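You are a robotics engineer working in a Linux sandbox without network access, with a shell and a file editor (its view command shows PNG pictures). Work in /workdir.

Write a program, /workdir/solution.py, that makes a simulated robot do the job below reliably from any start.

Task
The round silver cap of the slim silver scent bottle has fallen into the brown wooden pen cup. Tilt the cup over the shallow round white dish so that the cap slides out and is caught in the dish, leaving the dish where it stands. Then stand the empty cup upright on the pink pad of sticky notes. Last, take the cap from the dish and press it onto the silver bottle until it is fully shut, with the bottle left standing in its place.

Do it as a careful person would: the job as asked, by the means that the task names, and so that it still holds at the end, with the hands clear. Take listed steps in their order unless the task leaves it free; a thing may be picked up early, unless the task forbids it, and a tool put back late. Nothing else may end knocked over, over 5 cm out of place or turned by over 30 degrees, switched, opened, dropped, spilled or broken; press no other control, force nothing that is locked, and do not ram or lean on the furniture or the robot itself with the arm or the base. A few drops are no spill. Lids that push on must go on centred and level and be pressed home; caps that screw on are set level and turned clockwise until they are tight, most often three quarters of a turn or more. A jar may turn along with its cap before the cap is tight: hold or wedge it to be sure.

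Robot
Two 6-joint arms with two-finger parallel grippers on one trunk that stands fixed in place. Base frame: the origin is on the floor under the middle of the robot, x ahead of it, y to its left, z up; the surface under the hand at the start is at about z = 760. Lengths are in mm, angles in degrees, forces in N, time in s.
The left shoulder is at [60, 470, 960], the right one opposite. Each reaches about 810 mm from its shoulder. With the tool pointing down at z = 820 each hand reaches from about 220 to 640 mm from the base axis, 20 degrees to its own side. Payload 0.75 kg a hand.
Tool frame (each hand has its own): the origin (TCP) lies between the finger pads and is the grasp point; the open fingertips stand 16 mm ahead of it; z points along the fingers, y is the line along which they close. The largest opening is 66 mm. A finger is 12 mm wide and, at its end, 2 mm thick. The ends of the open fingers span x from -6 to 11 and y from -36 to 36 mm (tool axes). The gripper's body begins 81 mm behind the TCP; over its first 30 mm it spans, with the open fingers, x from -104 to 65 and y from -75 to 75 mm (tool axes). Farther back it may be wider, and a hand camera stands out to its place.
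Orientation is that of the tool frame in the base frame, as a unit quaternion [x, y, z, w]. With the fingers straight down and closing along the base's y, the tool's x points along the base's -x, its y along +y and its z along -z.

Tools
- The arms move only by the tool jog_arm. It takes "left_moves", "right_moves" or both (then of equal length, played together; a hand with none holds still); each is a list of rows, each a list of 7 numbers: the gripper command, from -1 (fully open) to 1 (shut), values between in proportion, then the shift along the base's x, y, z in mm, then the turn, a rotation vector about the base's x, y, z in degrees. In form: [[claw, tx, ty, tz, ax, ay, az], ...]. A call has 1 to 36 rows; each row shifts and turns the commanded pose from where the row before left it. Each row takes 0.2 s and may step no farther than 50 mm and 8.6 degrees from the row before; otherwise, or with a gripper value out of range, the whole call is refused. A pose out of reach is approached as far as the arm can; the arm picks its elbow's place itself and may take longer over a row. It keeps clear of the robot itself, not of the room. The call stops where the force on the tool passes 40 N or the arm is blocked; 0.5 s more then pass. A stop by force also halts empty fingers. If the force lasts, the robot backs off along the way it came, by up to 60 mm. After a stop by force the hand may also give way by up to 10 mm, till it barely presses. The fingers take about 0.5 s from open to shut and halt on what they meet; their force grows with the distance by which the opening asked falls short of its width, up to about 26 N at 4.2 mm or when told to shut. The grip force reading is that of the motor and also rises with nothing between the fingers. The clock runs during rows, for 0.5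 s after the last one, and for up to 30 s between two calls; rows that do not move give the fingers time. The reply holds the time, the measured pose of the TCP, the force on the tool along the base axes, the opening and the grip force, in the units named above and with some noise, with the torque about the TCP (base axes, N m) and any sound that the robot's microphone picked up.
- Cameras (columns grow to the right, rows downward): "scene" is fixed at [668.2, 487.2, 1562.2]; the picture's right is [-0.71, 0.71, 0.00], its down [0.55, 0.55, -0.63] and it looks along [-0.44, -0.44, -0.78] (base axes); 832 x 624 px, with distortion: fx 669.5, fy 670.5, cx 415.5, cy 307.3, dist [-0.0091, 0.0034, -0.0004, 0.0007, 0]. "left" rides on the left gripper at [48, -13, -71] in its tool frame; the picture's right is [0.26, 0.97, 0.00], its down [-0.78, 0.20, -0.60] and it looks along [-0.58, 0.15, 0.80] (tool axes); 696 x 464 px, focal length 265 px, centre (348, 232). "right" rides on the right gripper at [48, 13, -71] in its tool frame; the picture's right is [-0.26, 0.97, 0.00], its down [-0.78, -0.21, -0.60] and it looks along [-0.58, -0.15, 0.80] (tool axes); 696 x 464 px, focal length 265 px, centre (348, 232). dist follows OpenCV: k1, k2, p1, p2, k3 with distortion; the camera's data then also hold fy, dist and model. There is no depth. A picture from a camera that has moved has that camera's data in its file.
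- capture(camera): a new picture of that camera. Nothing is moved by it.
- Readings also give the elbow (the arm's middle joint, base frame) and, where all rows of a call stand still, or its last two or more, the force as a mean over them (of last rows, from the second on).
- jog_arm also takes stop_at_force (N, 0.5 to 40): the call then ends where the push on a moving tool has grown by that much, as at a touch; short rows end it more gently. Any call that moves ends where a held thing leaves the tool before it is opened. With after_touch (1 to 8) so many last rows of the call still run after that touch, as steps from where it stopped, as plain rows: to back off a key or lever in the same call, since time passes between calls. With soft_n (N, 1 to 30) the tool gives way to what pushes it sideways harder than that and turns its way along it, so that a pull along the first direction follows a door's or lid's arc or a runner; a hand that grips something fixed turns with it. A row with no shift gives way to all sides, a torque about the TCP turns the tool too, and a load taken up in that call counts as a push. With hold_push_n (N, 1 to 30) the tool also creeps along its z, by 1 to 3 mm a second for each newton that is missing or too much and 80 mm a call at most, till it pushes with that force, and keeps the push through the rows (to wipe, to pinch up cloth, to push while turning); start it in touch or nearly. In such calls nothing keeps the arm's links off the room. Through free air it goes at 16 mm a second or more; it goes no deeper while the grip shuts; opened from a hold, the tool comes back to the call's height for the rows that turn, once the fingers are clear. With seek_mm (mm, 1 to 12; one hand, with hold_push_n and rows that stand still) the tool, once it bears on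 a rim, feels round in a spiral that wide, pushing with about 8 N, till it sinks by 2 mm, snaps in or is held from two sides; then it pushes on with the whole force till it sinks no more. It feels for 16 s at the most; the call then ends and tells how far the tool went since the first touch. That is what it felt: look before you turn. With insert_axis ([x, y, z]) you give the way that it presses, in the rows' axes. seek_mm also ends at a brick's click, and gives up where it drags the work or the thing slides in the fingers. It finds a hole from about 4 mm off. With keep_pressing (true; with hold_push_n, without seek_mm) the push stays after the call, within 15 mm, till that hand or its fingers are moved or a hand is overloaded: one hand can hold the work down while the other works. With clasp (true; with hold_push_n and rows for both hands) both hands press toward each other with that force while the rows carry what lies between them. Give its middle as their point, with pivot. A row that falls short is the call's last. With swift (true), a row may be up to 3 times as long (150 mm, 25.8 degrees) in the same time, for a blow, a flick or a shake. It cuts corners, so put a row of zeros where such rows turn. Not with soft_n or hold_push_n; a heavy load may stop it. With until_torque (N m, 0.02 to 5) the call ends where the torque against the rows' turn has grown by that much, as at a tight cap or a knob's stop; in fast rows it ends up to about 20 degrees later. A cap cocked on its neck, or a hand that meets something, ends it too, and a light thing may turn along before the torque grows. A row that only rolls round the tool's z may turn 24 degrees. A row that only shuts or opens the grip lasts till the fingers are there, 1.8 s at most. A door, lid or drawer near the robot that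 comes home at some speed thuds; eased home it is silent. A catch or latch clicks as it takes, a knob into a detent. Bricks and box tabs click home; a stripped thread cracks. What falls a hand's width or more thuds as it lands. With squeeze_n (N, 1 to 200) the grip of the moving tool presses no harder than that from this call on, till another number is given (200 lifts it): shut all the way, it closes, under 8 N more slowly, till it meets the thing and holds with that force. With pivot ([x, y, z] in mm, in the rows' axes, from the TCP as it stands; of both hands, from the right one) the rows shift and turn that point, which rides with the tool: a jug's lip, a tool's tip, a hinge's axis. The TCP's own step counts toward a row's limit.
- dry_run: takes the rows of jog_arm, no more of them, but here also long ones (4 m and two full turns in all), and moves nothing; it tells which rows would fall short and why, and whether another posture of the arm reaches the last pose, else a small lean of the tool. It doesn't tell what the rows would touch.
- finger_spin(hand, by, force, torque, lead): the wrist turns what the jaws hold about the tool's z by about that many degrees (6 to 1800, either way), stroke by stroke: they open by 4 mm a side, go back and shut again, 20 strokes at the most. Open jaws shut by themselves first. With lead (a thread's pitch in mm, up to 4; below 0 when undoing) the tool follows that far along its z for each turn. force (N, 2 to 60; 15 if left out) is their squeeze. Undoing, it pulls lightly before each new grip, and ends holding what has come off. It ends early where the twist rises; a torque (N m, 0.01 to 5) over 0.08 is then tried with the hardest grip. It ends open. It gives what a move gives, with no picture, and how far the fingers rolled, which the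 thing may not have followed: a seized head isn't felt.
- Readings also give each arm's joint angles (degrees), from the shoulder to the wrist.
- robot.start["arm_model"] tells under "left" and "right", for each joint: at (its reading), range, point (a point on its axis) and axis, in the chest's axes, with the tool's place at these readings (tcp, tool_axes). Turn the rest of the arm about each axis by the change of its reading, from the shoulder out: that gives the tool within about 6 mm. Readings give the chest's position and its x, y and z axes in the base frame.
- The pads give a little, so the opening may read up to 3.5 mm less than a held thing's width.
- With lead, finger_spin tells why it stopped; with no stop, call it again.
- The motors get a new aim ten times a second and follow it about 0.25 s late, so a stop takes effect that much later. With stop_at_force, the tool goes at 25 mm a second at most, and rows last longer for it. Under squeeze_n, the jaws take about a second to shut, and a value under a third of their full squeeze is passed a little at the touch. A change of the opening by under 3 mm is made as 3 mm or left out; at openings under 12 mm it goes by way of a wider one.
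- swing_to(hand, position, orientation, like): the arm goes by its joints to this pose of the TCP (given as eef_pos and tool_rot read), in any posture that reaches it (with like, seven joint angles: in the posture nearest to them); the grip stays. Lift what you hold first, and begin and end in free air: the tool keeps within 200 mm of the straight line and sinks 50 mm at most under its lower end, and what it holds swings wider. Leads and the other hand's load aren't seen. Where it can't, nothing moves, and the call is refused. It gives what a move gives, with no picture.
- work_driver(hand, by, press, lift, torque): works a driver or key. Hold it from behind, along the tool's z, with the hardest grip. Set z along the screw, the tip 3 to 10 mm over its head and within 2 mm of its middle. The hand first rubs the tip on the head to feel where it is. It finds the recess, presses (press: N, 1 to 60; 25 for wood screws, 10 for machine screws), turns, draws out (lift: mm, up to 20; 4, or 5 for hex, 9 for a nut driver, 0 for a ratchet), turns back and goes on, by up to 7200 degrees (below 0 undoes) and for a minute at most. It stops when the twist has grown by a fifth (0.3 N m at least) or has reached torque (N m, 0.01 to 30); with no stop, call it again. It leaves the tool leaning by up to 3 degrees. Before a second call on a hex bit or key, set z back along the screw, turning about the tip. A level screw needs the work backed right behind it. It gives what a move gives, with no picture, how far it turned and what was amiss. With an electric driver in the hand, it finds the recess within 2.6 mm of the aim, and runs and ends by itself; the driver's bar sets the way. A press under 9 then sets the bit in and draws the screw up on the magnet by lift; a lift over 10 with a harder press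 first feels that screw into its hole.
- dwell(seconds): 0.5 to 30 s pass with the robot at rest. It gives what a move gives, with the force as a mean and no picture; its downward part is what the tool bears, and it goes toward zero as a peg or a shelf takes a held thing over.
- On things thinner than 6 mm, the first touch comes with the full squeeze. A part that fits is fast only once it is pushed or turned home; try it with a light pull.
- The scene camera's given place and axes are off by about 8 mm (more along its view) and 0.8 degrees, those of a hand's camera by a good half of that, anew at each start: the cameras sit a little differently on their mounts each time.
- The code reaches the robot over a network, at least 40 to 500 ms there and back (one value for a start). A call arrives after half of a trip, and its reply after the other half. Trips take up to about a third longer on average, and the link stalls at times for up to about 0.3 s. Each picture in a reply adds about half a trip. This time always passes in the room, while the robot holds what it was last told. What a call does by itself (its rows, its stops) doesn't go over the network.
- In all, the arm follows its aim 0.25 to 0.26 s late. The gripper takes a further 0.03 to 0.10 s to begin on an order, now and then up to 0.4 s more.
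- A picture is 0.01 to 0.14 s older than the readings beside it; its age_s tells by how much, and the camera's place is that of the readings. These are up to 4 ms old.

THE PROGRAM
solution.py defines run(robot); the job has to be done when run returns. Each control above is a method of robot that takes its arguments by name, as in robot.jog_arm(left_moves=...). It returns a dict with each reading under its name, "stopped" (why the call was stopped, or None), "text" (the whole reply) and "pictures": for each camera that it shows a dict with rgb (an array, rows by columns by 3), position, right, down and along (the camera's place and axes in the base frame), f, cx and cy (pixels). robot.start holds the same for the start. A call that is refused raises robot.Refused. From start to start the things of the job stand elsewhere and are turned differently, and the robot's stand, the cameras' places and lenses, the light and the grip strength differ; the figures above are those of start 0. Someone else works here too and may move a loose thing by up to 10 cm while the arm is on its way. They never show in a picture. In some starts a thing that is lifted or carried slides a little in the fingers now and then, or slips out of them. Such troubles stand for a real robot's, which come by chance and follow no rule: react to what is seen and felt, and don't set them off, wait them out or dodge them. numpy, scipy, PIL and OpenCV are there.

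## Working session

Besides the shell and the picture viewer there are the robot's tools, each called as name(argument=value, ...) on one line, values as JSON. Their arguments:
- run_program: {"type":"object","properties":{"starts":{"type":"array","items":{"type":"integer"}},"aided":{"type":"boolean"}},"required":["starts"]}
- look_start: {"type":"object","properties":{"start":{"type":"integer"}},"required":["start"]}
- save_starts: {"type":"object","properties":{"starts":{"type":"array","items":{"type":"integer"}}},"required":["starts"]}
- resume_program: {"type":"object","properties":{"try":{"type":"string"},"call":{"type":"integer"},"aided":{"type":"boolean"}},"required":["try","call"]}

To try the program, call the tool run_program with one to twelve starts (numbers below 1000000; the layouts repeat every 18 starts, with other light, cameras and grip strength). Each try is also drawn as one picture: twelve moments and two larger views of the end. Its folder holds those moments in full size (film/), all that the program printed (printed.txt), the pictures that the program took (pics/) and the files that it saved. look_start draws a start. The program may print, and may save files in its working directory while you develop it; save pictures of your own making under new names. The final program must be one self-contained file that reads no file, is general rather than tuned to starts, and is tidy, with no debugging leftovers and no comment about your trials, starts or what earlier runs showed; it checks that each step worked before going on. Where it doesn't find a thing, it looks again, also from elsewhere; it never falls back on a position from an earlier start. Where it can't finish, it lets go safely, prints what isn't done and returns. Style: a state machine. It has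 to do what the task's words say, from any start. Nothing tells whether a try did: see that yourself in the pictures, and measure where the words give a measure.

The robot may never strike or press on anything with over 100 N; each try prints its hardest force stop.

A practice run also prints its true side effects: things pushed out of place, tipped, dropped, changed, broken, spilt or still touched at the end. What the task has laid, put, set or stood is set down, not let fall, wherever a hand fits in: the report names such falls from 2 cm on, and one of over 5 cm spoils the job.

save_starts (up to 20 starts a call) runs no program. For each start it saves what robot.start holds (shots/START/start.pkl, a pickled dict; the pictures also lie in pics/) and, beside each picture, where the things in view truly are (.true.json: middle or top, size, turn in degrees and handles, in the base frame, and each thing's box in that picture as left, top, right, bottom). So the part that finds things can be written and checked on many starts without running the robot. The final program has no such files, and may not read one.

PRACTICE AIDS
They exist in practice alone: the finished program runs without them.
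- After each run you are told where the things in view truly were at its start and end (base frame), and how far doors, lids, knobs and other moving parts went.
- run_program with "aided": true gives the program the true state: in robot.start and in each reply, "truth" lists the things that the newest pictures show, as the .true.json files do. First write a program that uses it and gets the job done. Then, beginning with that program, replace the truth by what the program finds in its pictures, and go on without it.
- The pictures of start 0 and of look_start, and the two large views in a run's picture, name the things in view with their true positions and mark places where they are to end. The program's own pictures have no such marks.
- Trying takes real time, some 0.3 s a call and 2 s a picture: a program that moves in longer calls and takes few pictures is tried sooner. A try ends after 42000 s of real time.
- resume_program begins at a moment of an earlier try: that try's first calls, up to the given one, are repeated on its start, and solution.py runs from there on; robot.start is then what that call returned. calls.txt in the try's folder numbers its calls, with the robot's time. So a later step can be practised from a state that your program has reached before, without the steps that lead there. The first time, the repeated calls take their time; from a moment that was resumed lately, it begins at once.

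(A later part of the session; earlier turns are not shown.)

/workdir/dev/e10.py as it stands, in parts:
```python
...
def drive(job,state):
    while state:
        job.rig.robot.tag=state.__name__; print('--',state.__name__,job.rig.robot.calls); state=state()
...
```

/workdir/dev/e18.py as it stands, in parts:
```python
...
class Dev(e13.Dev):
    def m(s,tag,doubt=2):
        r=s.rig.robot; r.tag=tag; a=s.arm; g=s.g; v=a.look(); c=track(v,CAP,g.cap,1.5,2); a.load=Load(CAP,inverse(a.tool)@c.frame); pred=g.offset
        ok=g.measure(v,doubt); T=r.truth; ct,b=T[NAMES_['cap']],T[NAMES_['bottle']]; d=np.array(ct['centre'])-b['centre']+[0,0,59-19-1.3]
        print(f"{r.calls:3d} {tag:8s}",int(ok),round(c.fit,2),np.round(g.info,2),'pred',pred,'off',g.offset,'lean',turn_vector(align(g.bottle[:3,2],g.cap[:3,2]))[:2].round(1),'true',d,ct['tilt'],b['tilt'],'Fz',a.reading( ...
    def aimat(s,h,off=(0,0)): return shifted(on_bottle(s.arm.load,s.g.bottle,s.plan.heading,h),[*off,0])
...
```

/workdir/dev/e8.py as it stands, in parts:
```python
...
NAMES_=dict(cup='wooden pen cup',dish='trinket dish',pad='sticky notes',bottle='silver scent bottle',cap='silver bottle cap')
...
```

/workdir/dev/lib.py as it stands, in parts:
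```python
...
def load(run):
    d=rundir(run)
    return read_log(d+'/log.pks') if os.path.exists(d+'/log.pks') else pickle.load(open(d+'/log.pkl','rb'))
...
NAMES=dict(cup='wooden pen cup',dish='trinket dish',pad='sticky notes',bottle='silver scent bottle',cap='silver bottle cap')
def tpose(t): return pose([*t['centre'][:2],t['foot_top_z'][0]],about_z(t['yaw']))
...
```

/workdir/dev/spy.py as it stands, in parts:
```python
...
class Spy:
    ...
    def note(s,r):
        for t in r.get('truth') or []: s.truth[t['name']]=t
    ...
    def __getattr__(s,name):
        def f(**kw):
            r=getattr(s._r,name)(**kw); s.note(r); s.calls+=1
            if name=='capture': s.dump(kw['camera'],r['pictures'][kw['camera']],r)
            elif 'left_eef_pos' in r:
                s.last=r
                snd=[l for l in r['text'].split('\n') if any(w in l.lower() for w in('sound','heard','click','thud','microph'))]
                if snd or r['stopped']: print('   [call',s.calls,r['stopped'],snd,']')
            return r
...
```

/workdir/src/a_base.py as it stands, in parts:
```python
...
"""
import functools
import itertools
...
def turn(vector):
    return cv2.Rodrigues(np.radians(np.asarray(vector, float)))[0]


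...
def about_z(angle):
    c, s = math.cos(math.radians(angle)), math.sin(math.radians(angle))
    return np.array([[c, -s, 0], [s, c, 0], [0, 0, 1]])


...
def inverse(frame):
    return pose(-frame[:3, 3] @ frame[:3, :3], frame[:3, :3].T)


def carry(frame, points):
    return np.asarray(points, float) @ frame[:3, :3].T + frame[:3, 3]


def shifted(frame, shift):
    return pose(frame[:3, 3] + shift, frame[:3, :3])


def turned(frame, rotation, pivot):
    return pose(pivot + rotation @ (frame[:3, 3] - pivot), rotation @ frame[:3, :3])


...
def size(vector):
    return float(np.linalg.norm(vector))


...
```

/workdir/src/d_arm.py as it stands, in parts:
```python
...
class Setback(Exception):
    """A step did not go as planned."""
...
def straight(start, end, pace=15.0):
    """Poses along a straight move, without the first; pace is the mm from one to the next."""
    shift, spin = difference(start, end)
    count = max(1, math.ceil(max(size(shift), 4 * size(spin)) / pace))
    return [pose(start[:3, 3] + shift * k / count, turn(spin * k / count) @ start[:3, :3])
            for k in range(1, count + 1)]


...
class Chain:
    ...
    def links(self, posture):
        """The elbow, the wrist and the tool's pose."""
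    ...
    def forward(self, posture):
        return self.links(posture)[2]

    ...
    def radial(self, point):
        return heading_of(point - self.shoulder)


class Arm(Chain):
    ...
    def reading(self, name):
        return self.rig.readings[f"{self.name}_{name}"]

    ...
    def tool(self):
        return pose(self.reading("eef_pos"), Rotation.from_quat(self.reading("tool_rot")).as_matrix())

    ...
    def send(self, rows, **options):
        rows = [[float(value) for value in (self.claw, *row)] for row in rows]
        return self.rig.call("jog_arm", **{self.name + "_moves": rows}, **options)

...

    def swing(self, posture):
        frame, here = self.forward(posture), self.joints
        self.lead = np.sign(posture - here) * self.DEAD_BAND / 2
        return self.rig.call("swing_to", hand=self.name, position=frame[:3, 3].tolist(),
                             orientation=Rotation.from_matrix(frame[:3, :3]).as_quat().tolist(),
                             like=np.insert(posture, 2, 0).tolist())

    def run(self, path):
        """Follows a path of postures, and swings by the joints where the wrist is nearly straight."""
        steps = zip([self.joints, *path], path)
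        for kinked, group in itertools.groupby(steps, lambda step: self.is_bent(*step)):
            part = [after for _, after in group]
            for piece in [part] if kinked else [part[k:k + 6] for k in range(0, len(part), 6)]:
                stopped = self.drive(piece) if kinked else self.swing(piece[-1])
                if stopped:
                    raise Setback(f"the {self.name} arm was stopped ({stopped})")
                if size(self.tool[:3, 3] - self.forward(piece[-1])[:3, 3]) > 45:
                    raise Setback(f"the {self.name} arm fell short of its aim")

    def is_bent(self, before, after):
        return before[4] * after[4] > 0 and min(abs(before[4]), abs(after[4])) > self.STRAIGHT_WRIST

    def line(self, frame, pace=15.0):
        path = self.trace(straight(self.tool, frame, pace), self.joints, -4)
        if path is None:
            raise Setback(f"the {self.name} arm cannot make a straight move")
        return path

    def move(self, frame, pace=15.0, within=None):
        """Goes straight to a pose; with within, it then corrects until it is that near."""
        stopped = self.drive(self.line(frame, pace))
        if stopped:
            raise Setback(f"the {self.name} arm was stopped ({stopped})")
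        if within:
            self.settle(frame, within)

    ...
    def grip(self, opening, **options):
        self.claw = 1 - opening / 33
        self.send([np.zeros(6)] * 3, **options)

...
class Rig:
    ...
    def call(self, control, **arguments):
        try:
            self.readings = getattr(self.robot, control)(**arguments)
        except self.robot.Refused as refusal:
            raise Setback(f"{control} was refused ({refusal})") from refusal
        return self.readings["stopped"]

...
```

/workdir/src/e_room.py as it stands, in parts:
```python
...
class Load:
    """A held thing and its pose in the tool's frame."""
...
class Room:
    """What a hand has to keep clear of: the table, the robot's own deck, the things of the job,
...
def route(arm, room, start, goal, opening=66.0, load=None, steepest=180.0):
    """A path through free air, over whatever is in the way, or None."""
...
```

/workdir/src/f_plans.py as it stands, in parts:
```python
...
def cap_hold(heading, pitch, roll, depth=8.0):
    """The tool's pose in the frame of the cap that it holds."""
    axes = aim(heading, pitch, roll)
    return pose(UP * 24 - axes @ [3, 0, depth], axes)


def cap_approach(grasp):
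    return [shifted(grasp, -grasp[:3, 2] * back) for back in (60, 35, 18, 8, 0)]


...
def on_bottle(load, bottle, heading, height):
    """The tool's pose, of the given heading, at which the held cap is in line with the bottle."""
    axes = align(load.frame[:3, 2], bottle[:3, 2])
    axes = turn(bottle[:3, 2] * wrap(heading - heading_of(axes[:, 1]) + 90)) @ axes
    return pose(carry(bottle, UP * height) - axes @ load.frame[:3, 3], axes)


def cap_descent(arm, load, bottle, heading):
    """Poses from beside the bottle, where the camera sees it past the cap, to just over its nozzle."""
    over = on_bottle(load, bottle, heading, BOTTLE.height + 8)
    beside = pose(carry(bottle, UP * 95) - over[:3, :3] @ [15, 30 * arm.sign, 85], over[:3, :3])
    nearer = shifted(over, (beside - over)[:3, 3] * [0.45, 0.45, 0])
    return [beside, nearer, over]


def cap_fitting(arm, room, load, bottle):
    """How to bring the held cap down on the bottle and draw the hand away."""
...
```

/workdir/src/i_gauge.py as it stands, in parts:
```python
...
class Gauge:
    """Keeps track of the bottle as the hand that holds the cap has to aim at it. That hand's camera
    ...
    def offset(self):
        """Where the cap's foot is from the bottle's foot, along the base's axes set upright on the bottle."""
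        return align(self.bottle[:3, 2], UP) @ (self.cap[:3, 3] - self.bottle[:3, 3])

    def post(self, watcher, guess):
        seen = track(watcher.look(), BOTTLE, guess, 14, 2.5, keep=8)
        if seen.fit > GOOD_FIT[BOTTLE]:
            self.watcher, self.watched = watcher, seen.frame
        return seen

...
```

View /workdir/tmp/m.png

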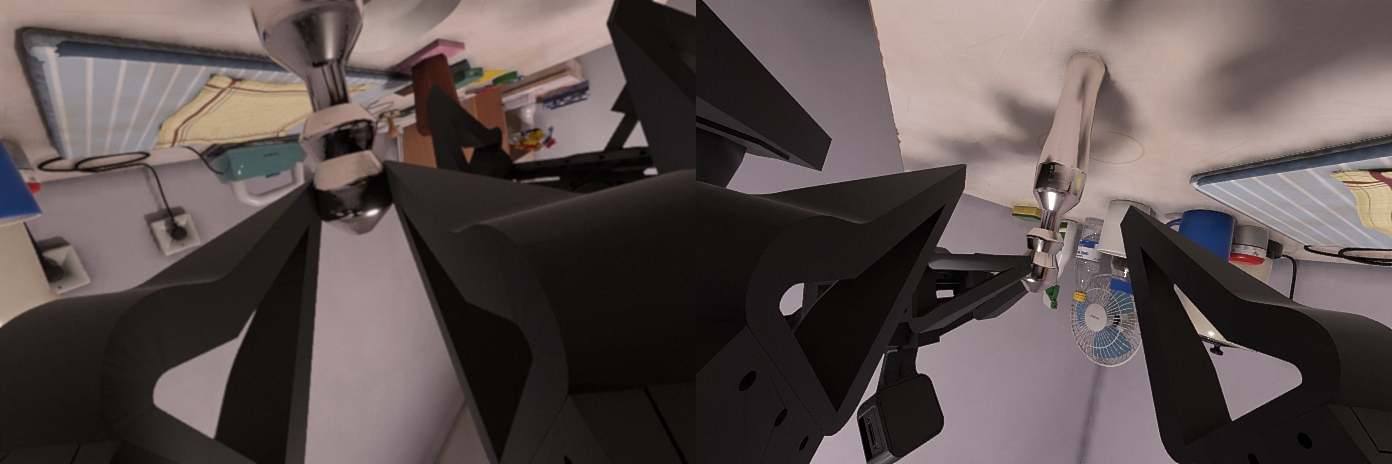

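```bash
cd /workdir && cat > dev/e21.py <<'E'
import sys; sys.path.insert(0,'/workdir/dev')
from lib import *
from e8 import tell,NAMES_
from e10 import drive
import e18,traceback
class Dev(e18.Dev):
    def start_gauge(s):
        a=s.arm; s.g=g=Gauge(a,s.layout[BOTTLE]); print('heading',s.plan.heading,a.radial(g.bottle[:3,3]),a.joints); p=g.post(s.obs,s.layout[BOTTLE]); print('post',p.fit,p.frame[:3,3])
        w=g.watcher; g.watcher=None; s.m('beside',18)
        a.move(cap_descent(a,a.load,g.bottle,s.plan.heading)[1],8,within=3); s.m('nearer',5)
        a.move(s.aimat(132),8,within=3); g.watcher=w; s.m('over',3)
    def tilted(s,u,theta,off):
        b=s.g.bottle; top=carry(b,UP*NECK); T=on_bottle(s.arm.load,b,s.plan.heading,NECK)
        return shifted(turned(T,turn(np.cross(UP,u)*theta),top),off)
    def glide(s,u,theta,slope,e,depth=-5.5):
        a,g=s.arm,s.g; way=UP+u*slope; v=np.cross(UP,u)
        a.move(s.tilted(u,theta,way*28+e),8); a.move(s.tilted(u,theta,way*18+e),5); looks=[13,8]; log=[]; low=0
        for n in range(40):
            off=g.offset-UP*NECK
            if looks and off[2]<looks[0]:
                looks=[x for x in looks if x<=off[2]]; s.m('glide',2); off=g.offset-UP*NECK
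            h=off[2]; err=way*h+e-off; log.append([-err@u,-err@v,h]); dz=1.5
            low+=dz*(h<2.5)
            if h<depth or low>12: break
            a.send([[*(-way*dz+(.4 if h>3 else .2)*err),0,0,0]])
        print('   ',' '.join('%.1f,%.1f,%.1f'%tuple(x) for x in log if x[2]<9))
        s.m('down'); h=g.offset[2]-NECK; print('      IN' if h<-3.5 else '      BLOCKED',round(h,1),n,'e',round(e@u,1),round(e@v,1),file=s.out); print('      IN' if h<-3.5 else '      BLOCKED',n,'e',round(e@u,1),round(e@v,1))
        return h<-3.5
    def fit_cap(s):
        a=s.arm; s.start_gauge(); g=s.g
        u=about_z(a.radial(g.bottle[:3,3])+25)[:,0]; v=np.cross(UP,u)
        for eu,ev in((0,0),(0,0),(1.2,0),(-1.2,0),(0,1),(0,-1),(0,0),(0,0)):
            s.glide(u,17,.4,eu*u+ev*v)
            a.move(shifted(a.tool,(UP+u*.4)*14),5); s.m('up',3)
def run(robot):
    so=sys.stdout; sys.stdout=open('dbg.txt','w',buffering=1)
    try:
        job=Dev(Spy(robot)); job.out=so; drive(job,job.resumed)
    except Exception: traceback.print_exc(file=sys.stdout); print(traceback.format_exc()[-200:],file=so)
    finally: sys.stdout=so
E
cp dev/e21.py solution.py
```

```text
(no output)
```

resume_program(try="014_start2", call=71, aided=true)

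```text
start 2: the program ran to its end; ended at 346 s after 251 calls; force stops 0; side effects: chrome scent/cap is still touched; picture: runs/029_start2/film.png
truly, at the start (base frame, mm): wooden pen cup middle [422.0, 152.0, 812.0], turned -168.0 degrees; trinket dish middle [495.0, 41.0, 772.0], turned -1.0 degrees; sticky notes middle [561.0, 240.0, 765.0], turned 5.0 degrees; silver scent bottle middle [429.0, -139.0, 819.0], turned -4.0 degrees; silver bottle cap middle [422.0, 152.0, 787.0], turned -168.0 degrees
truly, at the end (base frame, mm): wooden pen cup middle [563.0, 238.0, 822.0], turned -132.0 degrees; trinket dish middle [495.0, 41.0, 772.0], turned -1.0 degrees; sticky notes middle [561.0, 240.0, 765.0], turned 5.0 degrees; silver scent bottle middle [427.0, -143.0, 819.0], turned -3.0 degrees; silver bottle cap middle [431.0, -135.0, 904.0], turned 154.0 degrees; mug middle [695.0, -380.0, 807.0], turned -80.0 degrees; teaspoon middle [590.0, -420.0, 767.0], turned -78.0 degrees; mug middle [765.0, -280.0, 807.0], turned -125.0 degrees; creased handkerchief middle [768.0, 47.0, 777.0], its own corners [[626.0, 185.0, 778.0], [628.0, -74.0, 780.0], [893.0, -80.0, 777.0], [891.0, 179.0, 781.0]], 100% lying open; table ironing board middle [765.0, 50.0, 768.0], turned -90.0 degrees
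truly, parts that move: dial turns from 0 (shut) to 355 (open) degrees: 0 at the start, 0 to 0 on the way, 0 at the end
      IN -6.0 16 e 0.0 0.0
      IN -5.2 15 e 0.0 0.0
      IN -5.3 16 e 1.2 0.0
      IN -5.4 15 e -1.2 -0.0
      IN -5.5 17 e 0.0 1.0
      BLOCKED -2.7 16 e -0.0 -1.0
      IN -4.2 13 e 0.0 0.0
      IN -4.8 16 e 0.0 0.0
```

```bash
cd /workdir && tail -n +16 runs/029_start2/dbg.txt | grep -v glide | cut -c1-230
```

```text
-- reach_bottle 23
post (-15, 40, 165, 119, 24) [ 53.69  36.47  80.78  47.91  21.26 -59.45]
-- fit_cap 28
heading 53.676958298597626 41.676958298597626 [ 23.43   7.89 138.16 -49.76 -37.62  28.15]
post 0.6524943482379827 [ 428.07 -143.29  760.87]
 30 beside   1 0.75 [0.55 0.81] pred [ -9.28 -63.99 121.41] off [ -7.25 -75.01 123.1 ] lean [-2.2 -0.7] true [ -8.  -74.  121.7] 2 0 Fz -7.1
 35 nearer   1 0.73 [0.68 0.53] pred [ -3.32 -28.9  131.83] off [ -2.59 -28.42 130.69] lean [ 0.9 -1.6] true [ -4.  -29.  131.7] 1 0 Fz 5.5
 39 over     1 0.73 [ 0.72  0.43  0.44  0.67 -2.09] pred [ -0.51   1.89 131.49] off [ -1.47   1.41 132.18] lean [0.1 0.2] true [ -1.    1.  132.7] 2 0 Fz 4.4
    0.7,2.2,8.3 -0.4,0.1,7.2 -0.6,0.5,5.6 -0.1,-0.2,3.4 0.5,0.1,1.5 1.2,-0.3,0.2 0.9,-0.5,-1.3 0.2,-0.5,-2.6 -0.7,-1.1,-4.0 -1.0,-0.4,-4.7 -0.1,-0.8,-6.5
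 63 down     1 0.7 [ 0.85  0.51  0.36  0.7  -1.64] pred [ -0.83  -3.06 110.03] off [  0.51  -0.46 110.82] lean [-15.7   5.9] true [  2.    3.  109.7] 18 1 Fz 3.5
      IN 16 e 0.0 0.0
 66 up       1 0.71 [ 0.75  0.53  0.39  0.67 -0.72] pred [  4.8    3.48 125.13] off [  3.4    0.74 124.58] lean [-13.8   4.7] true [  5.    6.  124.7] 18 0 Fz -5.4
    0.5,1.2,8.7 0.1,-0.6,8.2 -0.6,-0.7,6.4 -0.9,-0.1,4.4 0.1,0.1,2.8 0.5,0.2,1.6 0.8,0.1,0.0 0.2,0.7,-1.4 -0.4,-0.1,-2.9 -0.6,0.1,-4.3 0.1,-0.3,-5.8
 89 down     1 0.73 [ 0.79  0.52  0.4   0.71 -1.71] pred [ -0.39  -2.68 111.16] off [  0.63  -0.26 111.62] lean [-17.6   7.2] true [  3.    4.  109.7] 21 1 Fz 4.4
      IN 15 e 0.0 0.0
 92 up       1 0.7 [ 0.79  0.55  0.37  0.66 -1.05] pred [  3.2    3.74 126.78] off [  2.52   1.74 126.53] lean [-16.7   6.5] true [  6.    7.  125.7] 20 0 Fz -8.0
    0.7,-0.6,8.9 -0.2,0.5,6.8 -0.2,0.4,5.9 -0.2,1.0,4.0 0.1,0.7,3.0 0.3,-0.3,2.1 0.1,-0.7,0.4 1.0,-0.9,-1.3 0.7,-0.2,-3.3 0.4,0.2,-4.3 0.5,-0.1,-6.0
116 down     1 0.72 [0.79 0.52 0.34 0.7  0.  ] pred [ -0.16  -1.01 110.81] off [ -0.31  -1.22 111.46] lean [-15.6   7.4] true [  3.    4.  110.7] 19 0 Fz 3.8
      IN 16 e 1.2 0.0
119 up       1 0.7 [ 0.78  0.54  0.37  0.66 -1.97] pred [  2.7    2.89 126.17] off [  2.61   2.94 126.14] lean [-14.4   6. ] true [  5.    8.  124.7] 19 0 Fz -7.1
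    -0.2,1.0,8.4 0.4,0.8,6.1 -0.6,-0.5,4.9 0.1,-0.4,2.6 0.0,-0.5,2.3 -0.1,0.1,0.8 -0.3,0.6,-1.0 -0.1,-0.0,-2.8 -0.1,-0.3,-4.2 0.3,-0.6,-6.2
142 down     1 0.73 [ 0.72  0.52  0.4   0.71 -2.05] pred [ -0.4   -3.16 110.63] off [  0.6   -1.13 111.43] lean [-16.3   7.3] true [  2.    4.  109.7] 20 2 Fz 3.6
      IN 15 e -1.2 -0.0
145 up       1 0.71 [0.75 0.56 0.34 0.65 0.  ] pred [  3.14   4.65 125.78] off [  0.94   2.43 124.53] lean [-15.5   6.8] true [  4.    9.  123.7] 20 0 Fz -8.0
    1.4,-1.2,8.2 0.8,-0.6,6.3 0.5,0.0,4.5 0.5,-0.3,3.8 0.1,-0.5,2.1 0.2,-0.5,1.2 0.9,-0.6,-0.7 0.5,-0.7,-2.0 0.2,-0.4,-2.9 0.0,-0.6,-4.2 -0.1,-0.4,-6.0
170 down     1 0.73 [ 0.75  0.52  0.4   0.69 -2.05] pred [ -1.28  -2.47 111.25] off [  0.4   -0.32 111.35] lean [-17.    6.8] true [  2.    5.  109.7] 20 1 Fz 4.4
      IN 17 e 0.0 1.0
173 up       1 0.72 [ 0.73  0.58  0.37  0.64 -1.59] pred [  1.18   3.9  125.4 ] off [ -0.51   2.62 124.86] lean [-15.8   6.4] true [  2.    7.  123.7] 20 0 Fz -8.2
    0.1,0.2,8.6 0.7,-0.6,6.6 0.8,-0.6,5.7 0.5,0.1,3.8 -0.0,-0.1,2.3 -0.3,-0.3,0.7 0.4,-0.5,-0.9 0.2,-0.6,-2.2 0.8,-0.9,-3.6 0.0,-0.9,-4.7 -0.1,-0.6,-6.4
197 down     1 0.73 [ 0.74  0.52  0.4   0.68 -2.9 ] pred [  0.22  -3.34 110.6 ] off [  0.74  -1.25 114.14] lean [-14.8   5.2] true [  2.    4.  109.7] 20 1 Fz 3.4
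      BLOCKED 16 e -0.0 -1.0
200 up       1 0.74 [0.72 0.57 0.34 0.64 0.  ] pred [  4.02   2.66 129.01] off [  1.06  -1.5  127.4 ] lean [-14.5   6.2] true [  5.    7.  124.7] 20 0 Fz -7.1
    2.0,-1.2,8.4 2.1,-0.6,6.4 1.5,0.7,3.3 1.1,0.8,2.3 0.8,0.4,2.2 0.1,0.2,1.1 0.7,-0.2,-1.0 0.8,0.2,-2.1 -0.3,0.2,-3.8 0.4,-0.1,-5.7
221 down     1 0.72 [ 0.73  0.52  0.37  0.69 -2.44] pred [ -0.22  -1.81 111.68] off [  0.27   0.23 112.56] lean [-16.5   4.6] true [  3.    6.  110.7] 21 1 Fz 5.5
      IN 13 e 0.0 0.0
224 up       1 0.71 [ 0.75  0.56  0.39  0.62 -1.97] pred [  2.89   4.1  128.46] off [  2.6    2.91 128.01] lean [-16.5   5.5] true [  4.    9.  126.7] 21 0 Fz -9.3
    -0.5,0.1,8.2 0.0,0.0,6.3 0.3,0.3,5.2 -0.2,0.0,3.2 0.2,0.2,1.3 -0.4,-0.5,0.0 0.0,-0.5,-1.0 -0.6,-0.7,-2.6 -0.2,-0.8,-4.3 0.7,-0.5,-6.3
248 down     1 0.75 [ 0.75  0.53  0.4   0.67 -2.36] pred [ -0.04  -1.87 111.11] off [  0.03  -0.34 112.02] lean [-16.8   6.8] true [  3.    5.  109.7] 21 1 Fz 4.8
      IN 16 e 0.0 0.0
251 up       1 0.74 [0.67 0.58 0.31 0.64 0.  ] pred [  1.19   3.83 126.09] off [ -0.3    1.34 125.5 ] lean [-15.6   6.6] true [  4.    8.  123.7] 21 0 Fz -8.3
```

```bash
cd /workdir && cat > dev/e22.py <<'E'
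import sys; sys.path.insert(0,'/workdir/dev')
from lib import *
from e8 import tell,NAMES_
from e10 import drive
import e21,traceback
class Dev(e21.Dev):
    def fit_cap(s):
        a=s.arm; s.start_gauge(); g=s.g; r=s.rig.robot
        u=about_z(a.radial(g.bottle[:3,3])+25)[:,0]; v=np.cross(UP,u)
        s.glide(u,17,.4,0*u)
        for th,h in((11,-6),(5,-7),(0,-8)):
            a.move(s.tilted(u,th,UP*h),4); s.m(f'level{th}')
        top=a.tool; g.watcher=None; snap=False
        for n in range(24):
            err=(top-a.tool)[:3,3]*[1,1,0]
            st=a.send([[*(.5*err-UP*1.5),0,0,0]]); t=s.rig.readings['text']; snap='snap' in t
            print('   cmd',n*1.5+1.5,'moved',(a.tool-top)[:3,3],'F',a.reading('force'),a.opening,st,snap)
            if n%3==2: s.m('press')
            if snap or st or a.reading('force')[2]>30 or a.tool[2,3]<top[2,3]-12: break
        s.m('end'); print('snap',snap,a.reading('force'),a.reading('grip_force'),n,file=s.out)
        for n in range(12):
            err=(top-a.tool)[:3,3]*[1,1,0]
            a.send([[*(.5*err+UP*2.5),0,0,0]]); print('   up',n,'moved',(a.tool-top)[:3,3],'F',a.reading('force'))
            if a.reading('force')[2]<4: break
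        s.m('unloaded'); a.grip(45); s.rel('open'); a.move(cap_approach(a.tool)[0],8); s.rel('away')
def run(robot):
    so=sys.stdout; sys.stdout=open('dbg.txt','w',buffering=1)
    try:
        job=Dev(Spy(robot)); job.out=so; drive(job,job.resumed)
    except Exception: traceback.print_exc(file=sys.stdout); print(traceback.format_exc()[-200:],file=so)
    finally: sys.stdout=so
E
cp dev/e22.py solution.py
```

```text
(no output)
```

resume_program(try="014_start2", call=71, aided=true)

```text
start 2: the program ran to its end; ended at 166 s after 31 calls; force stops 0; side effects: chrome scent/cap tipped; chrome scent/cap is still touched; picture: runs/030_start2/film.png
truly, at the start (base frame, mm): wooden pen cup middle [422.0, 152.0, 812.0], turned -168.0 degrees; trinket dish middle [495.0, 41.0, 772.0], turned -1.0 degrees; sticky notes middle [561.0, 240.0, 765.0], turned 5.0 degrees; silver scent bottle middle [429.0, -139.0, 819.0], turned -4.0 degrees; silver bottle cap middle [422.0, 152.0, 787.0], turned -168.0 degrees
truly, at the end (base frame, mm): wooden pen cup middle [563.0, 238.0, 822.0], turned -132.0 degrees; trinket dish middle [495.0, 41.0, 772.0], turned -1.0 degrees; sticky notes middle [561.0, 240.0, 765.0], turned 5.0 degrees; silver scent bottle middle [429.0, -139.0, 819.0], turned -4.0 degrees; silver bottle cap middle [567.0, -134.0, 997.0], turned 92.0 degrees; mug middle [765.0, -280.0, 807.0], turned -125.0 degrees; mug middle [695.0, -380.0, 807.0], turned -80.0 degrees; creased handkerchief middle [768.0, 47.0, 777.0], its own corners [[626.0, 185.0, 778.0], [628.0, -74.0, 780.0], [893.0, -80.0, 777.0], [891.0, 179.0, 781.0]], 100% lying open; table ironing board middle [765.0, 50.0, 768.0], turned -90.0 degrees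; dial middle [865.0, -250.0, 808.0], turned to 0.0 degrees (shut 0.0, open 355.0); teaspoon middle [590.0, -420.0, 767.0], turned -78.0 degrees; kitchen timer middle [865.0, -250.0, 777.0], turned -90.0 degrees; lid middle [805.0, -450.0, 913.0], turned 35.0 degrees; coffee jar middle [805.0, -450.0, 841.0], turned 35.0 degrees; kettle lid middle [960.0, -336.0, 975.0], turned to -0.0 degrees (shut 0.0, open 82.0); power bank middle [615.0, 475.0, 771.0], turned 108.0 degrees
truly, parts that move: dial turns from 0 (shut) to 355 (open) degrees: 0 at the start, 0 to 0 on the way, 0 at the end; kettle lid turns from 0 (shut) to 82 (open) degrees: -0 at the start, -0 to -0 on the way, -0 at the end
File "src", line 1289, in travel
  File "src", line 613, in run
  File "src", line 603, in swing
  File "src", line 692, in call
S.Setback: swing_to was refused (it found no way there; nothing moved)
```

```bash
cd /workdir && tail -n +22 runs/030_start2/dbg.txt | grep -v glide | cut -c1-200
```

```text
           ~~~~~~~~~~~~^^
Refused: it found no way there; nothing moved

The above exception was the direct cause of the following exception:

Traceback (most recent call last):
  File "solution.py", line 29, in run
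    job=Dev(Spy(robot)); job.out=so; drive(job,job.resumed)
                                     ~~~~~^^^^^^^^^^^^^^^^^
  File "/workdir/dev/e10.py", line 27, in drive
    job.rig.robot.tag=state.__name__; print('--',state.__name__,job.rig.robot.calls); state=state()
                                                                                            ~~~~~^^
  File "/workdir/dev/e13.py", line 10, in reach_bottle
    s.travel(s.plan.path[0]); s.obs=[x for x in s.rig.arms if x is not a][0]
    ~~~~~~~~^^^^^^^^^^^^^^^^
  File "src", line 1289, in travel
  File "src", line 613, in run
  File "src", line 603, in swing
  File "src", line 692, in call
S.Setback: swing_to was refused (it found no way there; nothing moved)
```

```bash
cd /workdir/dev && python3 - <<'E'
from lib import *
L=load('30'); l=L[-1]
class R: start=l['read']
rig=Rig(R); a=rig.arms[1]
T={t['name']:t for x in L for t in x['truth'] or []}
pl={sh:tpose(T[NAMES[k]]) for k,sh in dict(cup=CUP,pad=PAD,dish=DISH,bottle=BOTTLE).items()}
room=Room(pl); load_=Load(CAP,inverse(cap_hold(0,25,0)))
p=cap_fitting(a,room,load_,pl[BOTTLE]); path=route(a,room,a.joints,p.path[0],24,load_)
for q in path: print(q,a.forward(q)[:3,3],a.links(q)[1])
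E
```

```text
[ 49.93  54.11  48.71   1.54  52.62 155.14] [477.59  33.17 838.8 ] [ 427.37  -33.21 1020.66]
[ 49.93  53.15  46.7    1.5   55.6  155.23] [478.14  33.85 858.74] [ 427.93  -32.53 1040.6 ]
[ 49.93  52.18  44.69   1.45  58.57 155.32] [478.15  33.86 878.78] [ 427.94  -32.53 1060.64]
[ 49.93  51.22  42.68   1.4   61.55 155.41] [477.6   33.17 898.88] [ 427.37  -33.2  1080.74]
[ 49.93  50.25  40.67   1.35  64.52 155.5 ] [476.5  31.8 919. ] [ 426.24  -34.55 1100.86]
[ 49.27  49.03  43.13  -0.08  62.   152.43] [486.1   24.54 920.04] [ 429.06  -41.34 1100.05]
[ 48.61  47.81  45.6   -1.51  59.49 149.36] [495.23  17.04 921.21] [ 431.59  -48.33 1099.19]
[ 47.95  46.58  48.07  -2.93  56.97 146.28] [503.88   9.33 922.5 ] [ 433.84  -55.52 1098.25]
[ 47.29  45.36  50.54  -4.36  54.45 143.21] [512.02   1.44 923.91] [ 435.79  -62.9  1097.26]
[ 46.63  44.14  53.01  -5.78  51.94 140.13] [519.63  -6.57 925.42] [ 437.45  -70.45 1096.2 ]
[ 45.97  42.91  55.47  -7.21  49.42 137.06] [526.7  -14.69 927.02] [ 438.81  -78.17 1095.09]
[ 45.31  41.69  57.94  -8.64  46.9  133.98] [533.21 -22.88 928.69] [ 439.86  -86.04 1093.91]
[ 44.65  40.47  60.41 -10.06  44.39 130.91] [539.15 -31.1  930.42] [ 440.61  -94.07 1092.67]
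[ 43.98  39.24  62.88 -11.49  41.87 127.83] [544.5  -39.32 932.2 ] [ 441.04 -102.23 1091.37]
[ 43.32  38.02  65.35 -12.91  39.35 124.76] [549.26 -47.52 934.  ] [ 441.15 -110.52 1090.02]
[ 42.66  36.8   67.81 -14.34  36.84 121.69] [553.42 -55.67 935.8 ] [ 440.94 -118.93 1088.6 ]
[ 42.    35.57  70.28 -15.77  34.32 118.61] [556.96 -63.74 937.6 ] [ 440.42 -127.45 1087.13]
[ 41.34  34.35  72.75 -17.19  31.8  115.54] [559.88 -71.71 939.38] [ 439.57 -136.07 1085.6 ]
[ 40.68  33.13  75.22 -18.62  29.29 112.46] [562.18 -79.56 941.1 ] [ 438.39 -144.77 1084.01]
[ 40.02  31.9   77.69 -20.05  26.77 109.39] [563.84 -87.27 942.77] [ 436.88 -153.55 1082.38]
[ 39.36  30.68  80.15 -21.47  24.25 106.31] [564.87 -94.82 944.37] [ 435.05 -162.39 1080.68]
[ 38.7   29.46  82.62 -22.9   21.74 103.24] [ 565.25 -102.2   945.87] [ 432.89 -171.3  1078.93]
[ 38.04  28.23  85.09 -24.32  19.22 100.17] [ 564.99 -109.39  947.26] [ 430.4  -180.24 1077.13]
[ 37.37  27.01  87.56 -25.75  16.7   97.09] [ 564.07 -116.39  948.54] [ 427.58 -189.23 1075.28]
[ 36.71  25.79  90.03 -27.18  14.19  94.02] [ 562.51 -123.19  949.69] [ 424.42 -198.23 1073.38]
[ 36.05  24.57  92.49 -28.6   11.67  90.94] [ 560.3  -129.77  950.7 ] [ 420.94 -207.25 1071.43]
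[ 35.39  23.34  94.96 -30.03   9.15  87.87] [ 557.43 -136.14  951.55] [ 417.14 -216.28 1069.43]
[ 34.73  22.12  97.43 -31.45   6.64  84.79] [ 553.91 -142.29  952.26] [ 413.   -225.3  1067.38]
[ 34.07  20.9   99.9  -32.88   4.12  81.72] [ 549.74 -148.23  952.8 ] [ 408.54 -234.29 1065.29]
[ 33.41  19.67 102.37 -34.31   1.6   78.64] [ 544.92 -153.94  953.17] [ 403.76 -243.27 1063.15]
[ 32.75  18.45 104.83 -35.73  -0.91  75.57] [ 539.44 -159.44  953.39] [ 398.65 -252.2  1060.96]
[ 32.09  17.23 107.3  -37.16  -3.43  72.5 ] [ 533.32 -164.72  953.43] [ 393.23 -261.08 1058.74]
[ 31.42  16.   109.77 -38.58  -5.95  69.42] [ 526.55 -169.79  953.32] [ 387.49 -269.9  1056.47]
[ 30.76  14.78 112.24 -40.01  -8.46  66.35] [ 519.15 -174.66  953.06] [ 381.44 -278.66 1054.16]
[ 30.1   13.56 114.71 -41.44 -10.98  63.27] [ 511.11 -179.34  952.64] [ 375.08 -287.33 1051.8 ]
[ 29.44  12.33 117.17 -42.86 -13.5   60.2 ] [ 502.44 -183.82  952.09] [ 368.42 -295.92 1049.42]
[ 28.78  11.11 119.64 -44.29 -16.01  57.12] [ 493.14 -188.11  951.42] [ 361.45 -304.41 1046.99]
[ 28.12   9.89 122.11 -45.71 -18.53  54.05] [ 483.24 -192.24  950.63] [ 354.2  -312.78 1044.52]
[ 27.46   8.66 124.58 -47.14 -21.05  50.97] [ 472.73 -196.19  949.74] [ 346.65 -321.04 1042.02]
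[ 26.8    7.44 127.05 -48.57 -23.56  47.9 ] [ 461.63 -199.99  948.78] [ 338.82 -329.17 1039.49]
[ 26.14   6.22 129.51 -49.99 -26.08  44.83] [ 449.95 -203.64  947.75] [ 330.71 -337.17 1036.92]
[ 25.48   4.99 131.98 -51.42 -28.6   41.75] [ 437.7  -207.15  946.68] [ 322.32 -345.02 1034.33]
[ 24.81   3.77 134.45 -52.85 -31.11  38.68] [ 424.91 -210.53  945.6 ] [ 313.67 -352.71 1031.7 ]
[ 24.15   2.55 136.92 -54.27 -33.63  35.6 ] [ 411.58 -213.8   944.52] [ 304.76 -360.24 1029.04]
[ 24.15   4.43 137.3  -51.94 -35.1   32.71] [ 411.49 -213.14  934.41] [ 305.27 -360.01 1018.95]
[ 24.15   6.31 137.68 -49.61 -36.57  29.81] [ 411.46 -212.91  924.39] [ 305.44 -359.93 1008.91]
[ 24.15   8.19 138.06 -47.28 -38.05  26.92] [ 411.5  -213.13  914.43] [ 305.27 -360.01  998.94]
[ 24.15  10.08 138.44 -44.95 -39.52  24.02] [ 411.58 -213.8   904.52] [ 304.76 -360.24  989.04]
```

```bash
cd /workdir && python3 - <<'E'
import re
p='src/d_arm.py'; s=open(p).read()
old=s[s.index('    def swing(self, posture):'):s.index('    def is_bent(')]
new='''    def swing(self, posture):
        frame, lead = self.forward(posture), np.sign(posture - self.joints) * self.DEAD_BAND / 2
        stopped = self.rig.call("swing_to", hand=self.name, position=frame[:3, 3].tolist(),
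                                orientation=Rotation.from_matrix(frame[:3, :3]).as_quat().tolist(),
                                like=np.insert(posture, 2, 0).tolist())
        self.lead = lead
        return stopped

    def run(self, path):
        """Follows a path of postures, and swings by the joints where the wrist is nearly straight."""
        bent = [self.is_bent(before, after) for before, after in zip([self.joints, *path], path)]
        first = 0
        while first < len(path):
            end = next((k for k in range(first, len(path)) if bent[k] != bent[first]), len(path))
            if bent[first]:
                stopped = self.drive(path[first:end])
            else:
                end, stopped = self.swing_along(path, first, min(end, first + 10))
            if stopped:
                raise Setback(f"the {self.name} arm was stopped ({stopped})")
            if size(self.tool[:3, 3] - self.forward(path[end - 1])[:3, 3]) > 45:
                raise Setback(f"the {self.name} arm fell short of its aim")
            first = end

    def swing_along(self, path, first, end):
        """Swings to the posture before end, or to one near it if that is refused."""
        for other in (end, end + 2, end + 4, end - 2, end + 7):
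            if first < other <= len(path):
                with contextlib.suppress(Setback):
                    return other, self.swing(path[other - 1])
        return end, self.drive(path[first:end])

'''
s=s.replace(old,new); open(p,'w').write(s)
p='src/a_base.py'; s=open(p).read(); s=s.replace('import functools','import contextlib\nimport functools'); open(p,'w').write(s)
p='dev/spy.py'; s=open(p).read()
s=s.replace("            r=getattr(s._r,name)(**kw); s.note(r); s.calls+=1\n","""            try: r=getattr(s._r,name)(**kw)
            except s.Refused as e:
                print('   [REFUSED',name,e,np.round(kw.get('like',0),1),']'); raise
            s.note(r); s.calls+=1
""")
open(p,'w').write(s)
E
```

```text
(no output)
```

resume_program(try="014_start2", call=71, aided=true)

```text
start 2: the program ran to its end; ended at 240 s after 113 calls; force stops 0; side effects: none; picture: runs/031_start2/film.png
truly, at the start (base frame, mm): wooden pen cup middle [422.0, 152.0, 812.0], turned -168.0 degrees; trinket dish middle [495.0, 41.0, 772.0], turned -1.0 degrees; sticky notes middle [561.0, 240.0, 765.0], turned 5.0 degrees; silver scent bottle middle [429.0, -139.0, 819.0], turned -4.0 degrees; silver bottle cap middle [422.0, 152.0, 787.0], turned -168.0 degrees
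truly, at the end (base frame, mm): wooden pen cup middle [563.0, 238.0, 822.0], turned -132.0 degrees; trinket dish middle [495.0, 41.0, 772.0], turned -1.0 degrees; sticky notes middle [561.0, 240.0, 765.0], turned 5.0 degrees; silver scent bottle middle [428.0, -140.0, 819.0], turned -4.0 degrees; silver bottle cap middle [428.0, -140.0, 887.0], turned 155.0 degrees; teaspoon middle [590.0, -420.0, 767.0], turned -78.0 degrees; mug middle [695.0, -380.0, 807.0], turned -80.0 degrees; creased handkerchief middle [768.0, 47.0, 777.0], its own corners [[626.0, 185.0, 778.0], [628.0, -74.0, 780.0], [893.0, -80.0, 777.0], [891.0, 179.0, 781.0]], 100% lying open; table ironing board middle [765.0, 50.0, 768.0], turned -90.0 degrees; mug middle [765.0, -280.0, 807.0], turned -125.0 degrees
truly, parts that move: dial turns from 0 (shut) to 355 (open) degrees: 0 at the start, 0 to 0 on the way, 0 at the end
      IN -5.5 14 e 0.0 0.0
snap False [2.3, 1.7, 17.1] 20.9 20
```

```bash
cd /workdir && tail -n +16 runs/031_start2/dbg.txt | grep -v glide | cut -c1-200
```

```text
-- reach_bottle 26
   [REFUSED swing_to it found no way there; nothing moved [ 29.6   6.2   0.  114.  -57.6  -9.1  81.2] ]
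   [REFUSED swing_to it found no way there; nothing moved [ 28.1   2.7   0.  119.  -62.  -13.8  75.7] ]
   [REFUSED swing_to it found no way there; nothing moved [ 26.6  -0.7   0.  123.9 -66.3 -18.6  70.2] ]
post (-15, 40, 165, 119, 24) [ 53.69  36.47  80.78  47.91  21.26 -59.45]
-- fit_cap 31
heading 53.676958316554774 41.676958316554774 [ 22.61   8.96 139.8  -48.17 -40.4   25.36]
post 0.6303245206245298 [ 428.01 -143.58  760.33]
 33 beside   1 0.74 [0.54 0.83] pred [-14.7  -69.85 113.95] off [-11.68 -79.67 117.22] lean [-3.  -0.8] true [-14.  -80.  114.7] 2 0 Fz 6.7
 36 nearer   1 0.7 [0.71 0.58] pred [ -6.19 -28.08 130.94] off [ -7.89 -31.82 130.64] lean [1.5 0.4] true [ -8.  -31.  130.7] 2 0 Fz 5.1
 39 over     1 0.71 [ 0.65  0.42  0.49  0.65 -2.24] pred [  0.63  -2.8  131.11] off [  1.25  -1.14 130.99] lean [-0.9 -1.6] true [  1.   -1.  131.7] 1 0 Fz 2.6
    1.2,0.2,6.8 0.4,0.6,4.9 -0.4,-0.4,4.9 -0.6,-0.6,3.9 0.1,-0.5,1.4 0.9,-0.4,-0.1 0.8,-0.2,-1.5 0.5,-0.2,-3.1 0.6,-0.3,-4.8 -0.1,-0.5,-5.9
 61 down     1 0.74 [ 0.79  0.5   0.4   0.69 -2.12] pred [ -0.3   -2.51 110.77] off [  0.73  -0.1  111.33] lean [-13.8   5. ] true [  1.    3.  110.7] 17 1 Fz 3.1
      IN 14 e 0.0 0.0
 64 level11  1 0.73 [ 0.8   0.49  0.4   0.73 -0.13] pred [ -1.68   1.55 111.13] off [ -0.22  -0.76 111.33] lean [-12.4   5.7] true [  1.    3.  111.7] 13 1 Fz 5.2
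 67 level5   1 0.76 [ 0.71  0.46  0.46  0.72 -1.56] pred [ -0.44  -0.78 109.07] off [  0.3   -0.57 109.52] lean [-4.9  2.7] true [  0.    0.  110.7] 4 1 Fz 6.9
 70 level0   1 0.68 [ 0.7   0.46  0.38  0.71 -0.12] pred [ -0.76  -0.05 109.11] off [ -0.22  -0.96 109.16] lean [-0.6 -0.1] true [ -1.   -3.  109.7] 1 1 Fz 7.0
   cmd 1.5 moved [ 0.4 -0.5 -0.5] F [3.4, 3.6, 6.9] 23.9 None False
   cmd 3.0 moved [ 0.6 -0.6 -1. ] F [1.6, 3.6, 6.8] 23.9 None False
   cmd 4.5 moved [ 0.8 -0.9 -2.6] F [3.5, 2.0, 6.8] 23.9 None False
 74 press    1 0.65 [0.72 0.46] pred [  0.29  -2.29 106.55] off [ -0.17  -0.8  106.48] lean [-0.5 -0.4] true [  0.   -2.  107.7] 2 1 Fz 6.8
   cmd 6.0 moved [ 0.9 -1.2 -3.4] F [3.6, 2.0, 7.1] 23.9 None False
   cmd 7.5 moved [ 0.2 -0.1 -3.6] F [0.0, -1.0, 9.2] 23.9 None False
   cmd 9.0 moved [ 0.3  0.1 -3.7] F [-1.9, -2.5, 9.4] 23.9 None False
 78 press    1 0.64 [0.73 0.45] pred [ -0.26   1.03 105.51] off [  0.12  -0.31 105.79] lean [ 0.7 -1.1] true [  0.   -1.  106.7] 2 0 Fz 9.4
   cmd 10.5 moved [ 0.5  0.4 -3.8] F [-3.3, -3.3, 10.4] 23.9 None False
   cmd 12.0 moved [ 0.5  1.  -3.9] F [-1.7, -2.7, 10.7] 23.9 None False
   cmd 13.5 moved [ 0.6  1.5 -4. ] F [-2.6, -0.3, 12.2] 23.9 None False
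 82 press    1 0.66 [0.74 0.45] pred [  0.87   0.85 105.22] off [  0.64   0.25 105.51] lean [ 0.6 -1.6] true [  0.   -1.  106.7] 2 0 Fz 12.2
   cmd 15.0 moved [ 0.7  1.6 -4.2] F [4.1, 2.0, 12.6] 23.9 None False
   cmd 16.5 moved [ 0.8  2.  -4.4] F [0.6, 2.0, 13.4] 23.9 None False
   cmd 18.0 moved [ 0.9  2.1 -4.5] F [2.3, 2.8, 13.9] 23.9 None False
 86 press    1 0.66 [0.72 0.44] pred [  0.76   0.24 105.54] off [  0.85   0.16 105.45] lean [-0.2 -1.1] true [  1.    0.  106.7] 0 0 Fz 13.9
   cmd 19.5 moved [ 1.3  2.2 -4.5] F [3.6, 4.2, 13.7] 23.9 None False
   cmd 21.0 moved [ 0.7  1.7 -4.6] F [5.1, 5.3, 14.4] 23.9 None False
   cmd 22.5 moved [ 0.3  0.3 -4.5] F [4.5, 6.7, 14.7] 23.9 None False
 90 press    1 0.65 [0.67 0.46] pred [  0.47  -1.14 105.58] off [  0.81  -0.17 105.39] lean [-0.6 -1.5] true [  0.   -1.  106.7] 1 0 Fz 14.7
   cmd 24.0 moved [ 0.4  0.3 -4.6] F [4.8, 5.7, 16.1] 23.9 None False
   cmd 25.5 moved [ 0.6  0.5 -4.7] F [3.1, 4.3, 18.1] 23.9 None False
   cmd 27.0 moved [ 1.2 -0.1 -4.9] F [4.0, 3.7, 19.4] 23.9 None False
 94 press    1 0.72 [0.71 0.46] pred [  1.53  -0.94 105.23] off [  0.64  -0.61 105.25] lean [-1.4 -1.2] true [  0.   -2.  106.7] 1 1 Fz 19.4
   cmd 28.5 moved [ 0.8 -1.1 -5.1] F [4.8, 4.1, 17.8] 23.9 None False
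   cmd 30.0 moved [  0.1  -1.4 -10.3] F [3.6, 2.4, 15.9] 23.4 None False
   cmd 31.5 moved [ -0.4  -0.3 -12.1] F [2.3, 1.7, 17.1] 23.5 None False
 98 press    1 0.18 [0.75 0.4 ] pred [-1.71  1.37 96.91] off [-0.76  1.61 97.34] lean [-0.8 -0.4] true [  0.   -1.  106.7] 1 1 Fz 17.1
 99 end      1 0.19 [0.74 0.4 ] pred [-0.75  1.72 97.46] off [-0.71  1.65 97.39] lean [-0.8 -0.5] true [  0.   -1.  106.7] 1 1 Fz 17.1
   up 0 moved [ -0.4  -0.2 -12.5] F [1.7, 2.2, 12.2]
   up 1 moved [ -1.   -0.8 -13.5] F [4.5, 3.1, 8.1]
   up 2 moved [ -1.4  -0.9 -13.7] F [2.5, 2.5, 4.9]
   up 3 moved [ -1.6  -1.4 -13.6] F [3.3, 2.4, 3.4]
104 unloaded 1 0.18 [0.74 0.42] pred [-3.53  0.11 97.54] off [-2.84  0.49 97.22] lean [-0.6  1.1] true [ -1.   -2.  106.7] 1 1 Fz 3.4
107 open [  0.   0. 108.] tilt 0 0 [428.0, -140.0, 819.0] [868.0, 906.0] F [-2.0, -3.7, -2.2] z 886.2 45.2
110 away [  0.   0. 108.] tilt 0 0 [428.0, -140.0, 819.0] [868.0, 906.0] F [8.4, 7.9, -7.7] z 907.4 45.2
```

```bash
cd /workdir && cut -c1-190 runs/022_start2/dbg.txt | head -30
```

```text
-- resumed 0
3 start [  0.   0. 108.] tilt 0 0 [426.0, -143.0, 819.0] [868.0, 906.0] F [8.6, 7.7, -8.8] z 903.3 39.6
[41.78 17.14 86.08  0.   61.79  0.  ]
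0.47 [ 432.62 -140.5   763.61]
0.52 [ 429.73 -141.77  764.48]
0.45 [ 428.87 -141.95  764.54]
0.42 [ 428.63 -142.77  765.85]
33 down2 [  0.   0. 108.] tilt 0 0 [426.0, -143.0, 819.0] [868.0, 906.0] F [1.9, 1.0, 5.0] z 931.2 0.0
36 down4 [  0.   0. 108.] tilt 0 0 [426.0, -143.0, 819.0] [868.0, 906.0] F [2.9, 3.0, 5.7] z 928.7 0.0
39 down6 [  0.   0. 108.] tilt 0 0 [426.0, -143.0, 819.0] [868.0, 906.0] F [2.9, 2.7, 7.1] z 926.1 0.0
42 down8 [  0.   0. 108.] tilt 0 0 [426.0, -143.0, 819.0] [868.0, 906.0] F [-2.8, -2.2, 4.8] z 923.2 0.0
45 down10 [  1.   0. 108.] tilt 1 0 [426.0, -143.0, 819.0] [868.0, 906.0] F [-2.5, -3.2, 3.7] z 923.2 0.0
48 down12 [  2.   1. 108.] tilt 7 0 [426.0, -143.0, 819.0] [866.0, 908.0] F [7.8, 6.6, 10.0] z 922.6 0.0
51 down14 [  1.   0. 107.] tilt 5 0 [426.0, -143.0, 819.0] [866.0, 907.0] F [5.2, 2.7, 10.7] z 922.3 0.0
   [call 52 None ['heard: snap'] ]
54 down16 [  2.   1. 105.] tilt 5 0 [426.0, -143.0, 819.0] [863.0, 904.0] F [8.1, 7.0, 15.3] z 919.5 0.0
57 down18 [  2.   1. 105.] tilt 5 0 [426.0, -143.0, 819.0] [863.0, 904.0] F [5.7, 4.4, 16.7] z 919.5 0.0
60 down20 [  2.   1. 105.] tilt 5 0 [426.0, -143.0, 819.0] [863.0, 904.0] F [6.4, 5.1, 23.8] z 919.5 0.0
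63 down22 [  1.   2. 105.] tilt 5 0 [427.0, -143.0, 819.0] [863.0, 904.0] F [11.2, 10.3, 33.9] z 919.3 0.0
   [call 64 stopped in row 4 (right hand): the force on the tool passed its limit at 44 N (the readings are from after the stop); the commanded pose is now the measured one [] ]
Traceback (most recent call last):
  File "solution.py", line 23, in run
    job=Dev(Spy(robot)); job.out=so; drive(job,job.resumed)
                                     ~~~~~^^^^^^^^^^^^^^^^^
  File "/workdir/dev/e10.py", line 27, in drive
    job.rig.robot.tag=state.__name__; print('--',state.__name__,job.rig.robot.calls); state=state()
                                                                                            ~~~~~^^
  File "solution.py", line 18, in resumed
    a.move(shifted(t0,-UP*dz),3); s.rel(f'down{dz}')
    ~~~~~~^^^^^^^^^^^^^^^^^^^^^^
```

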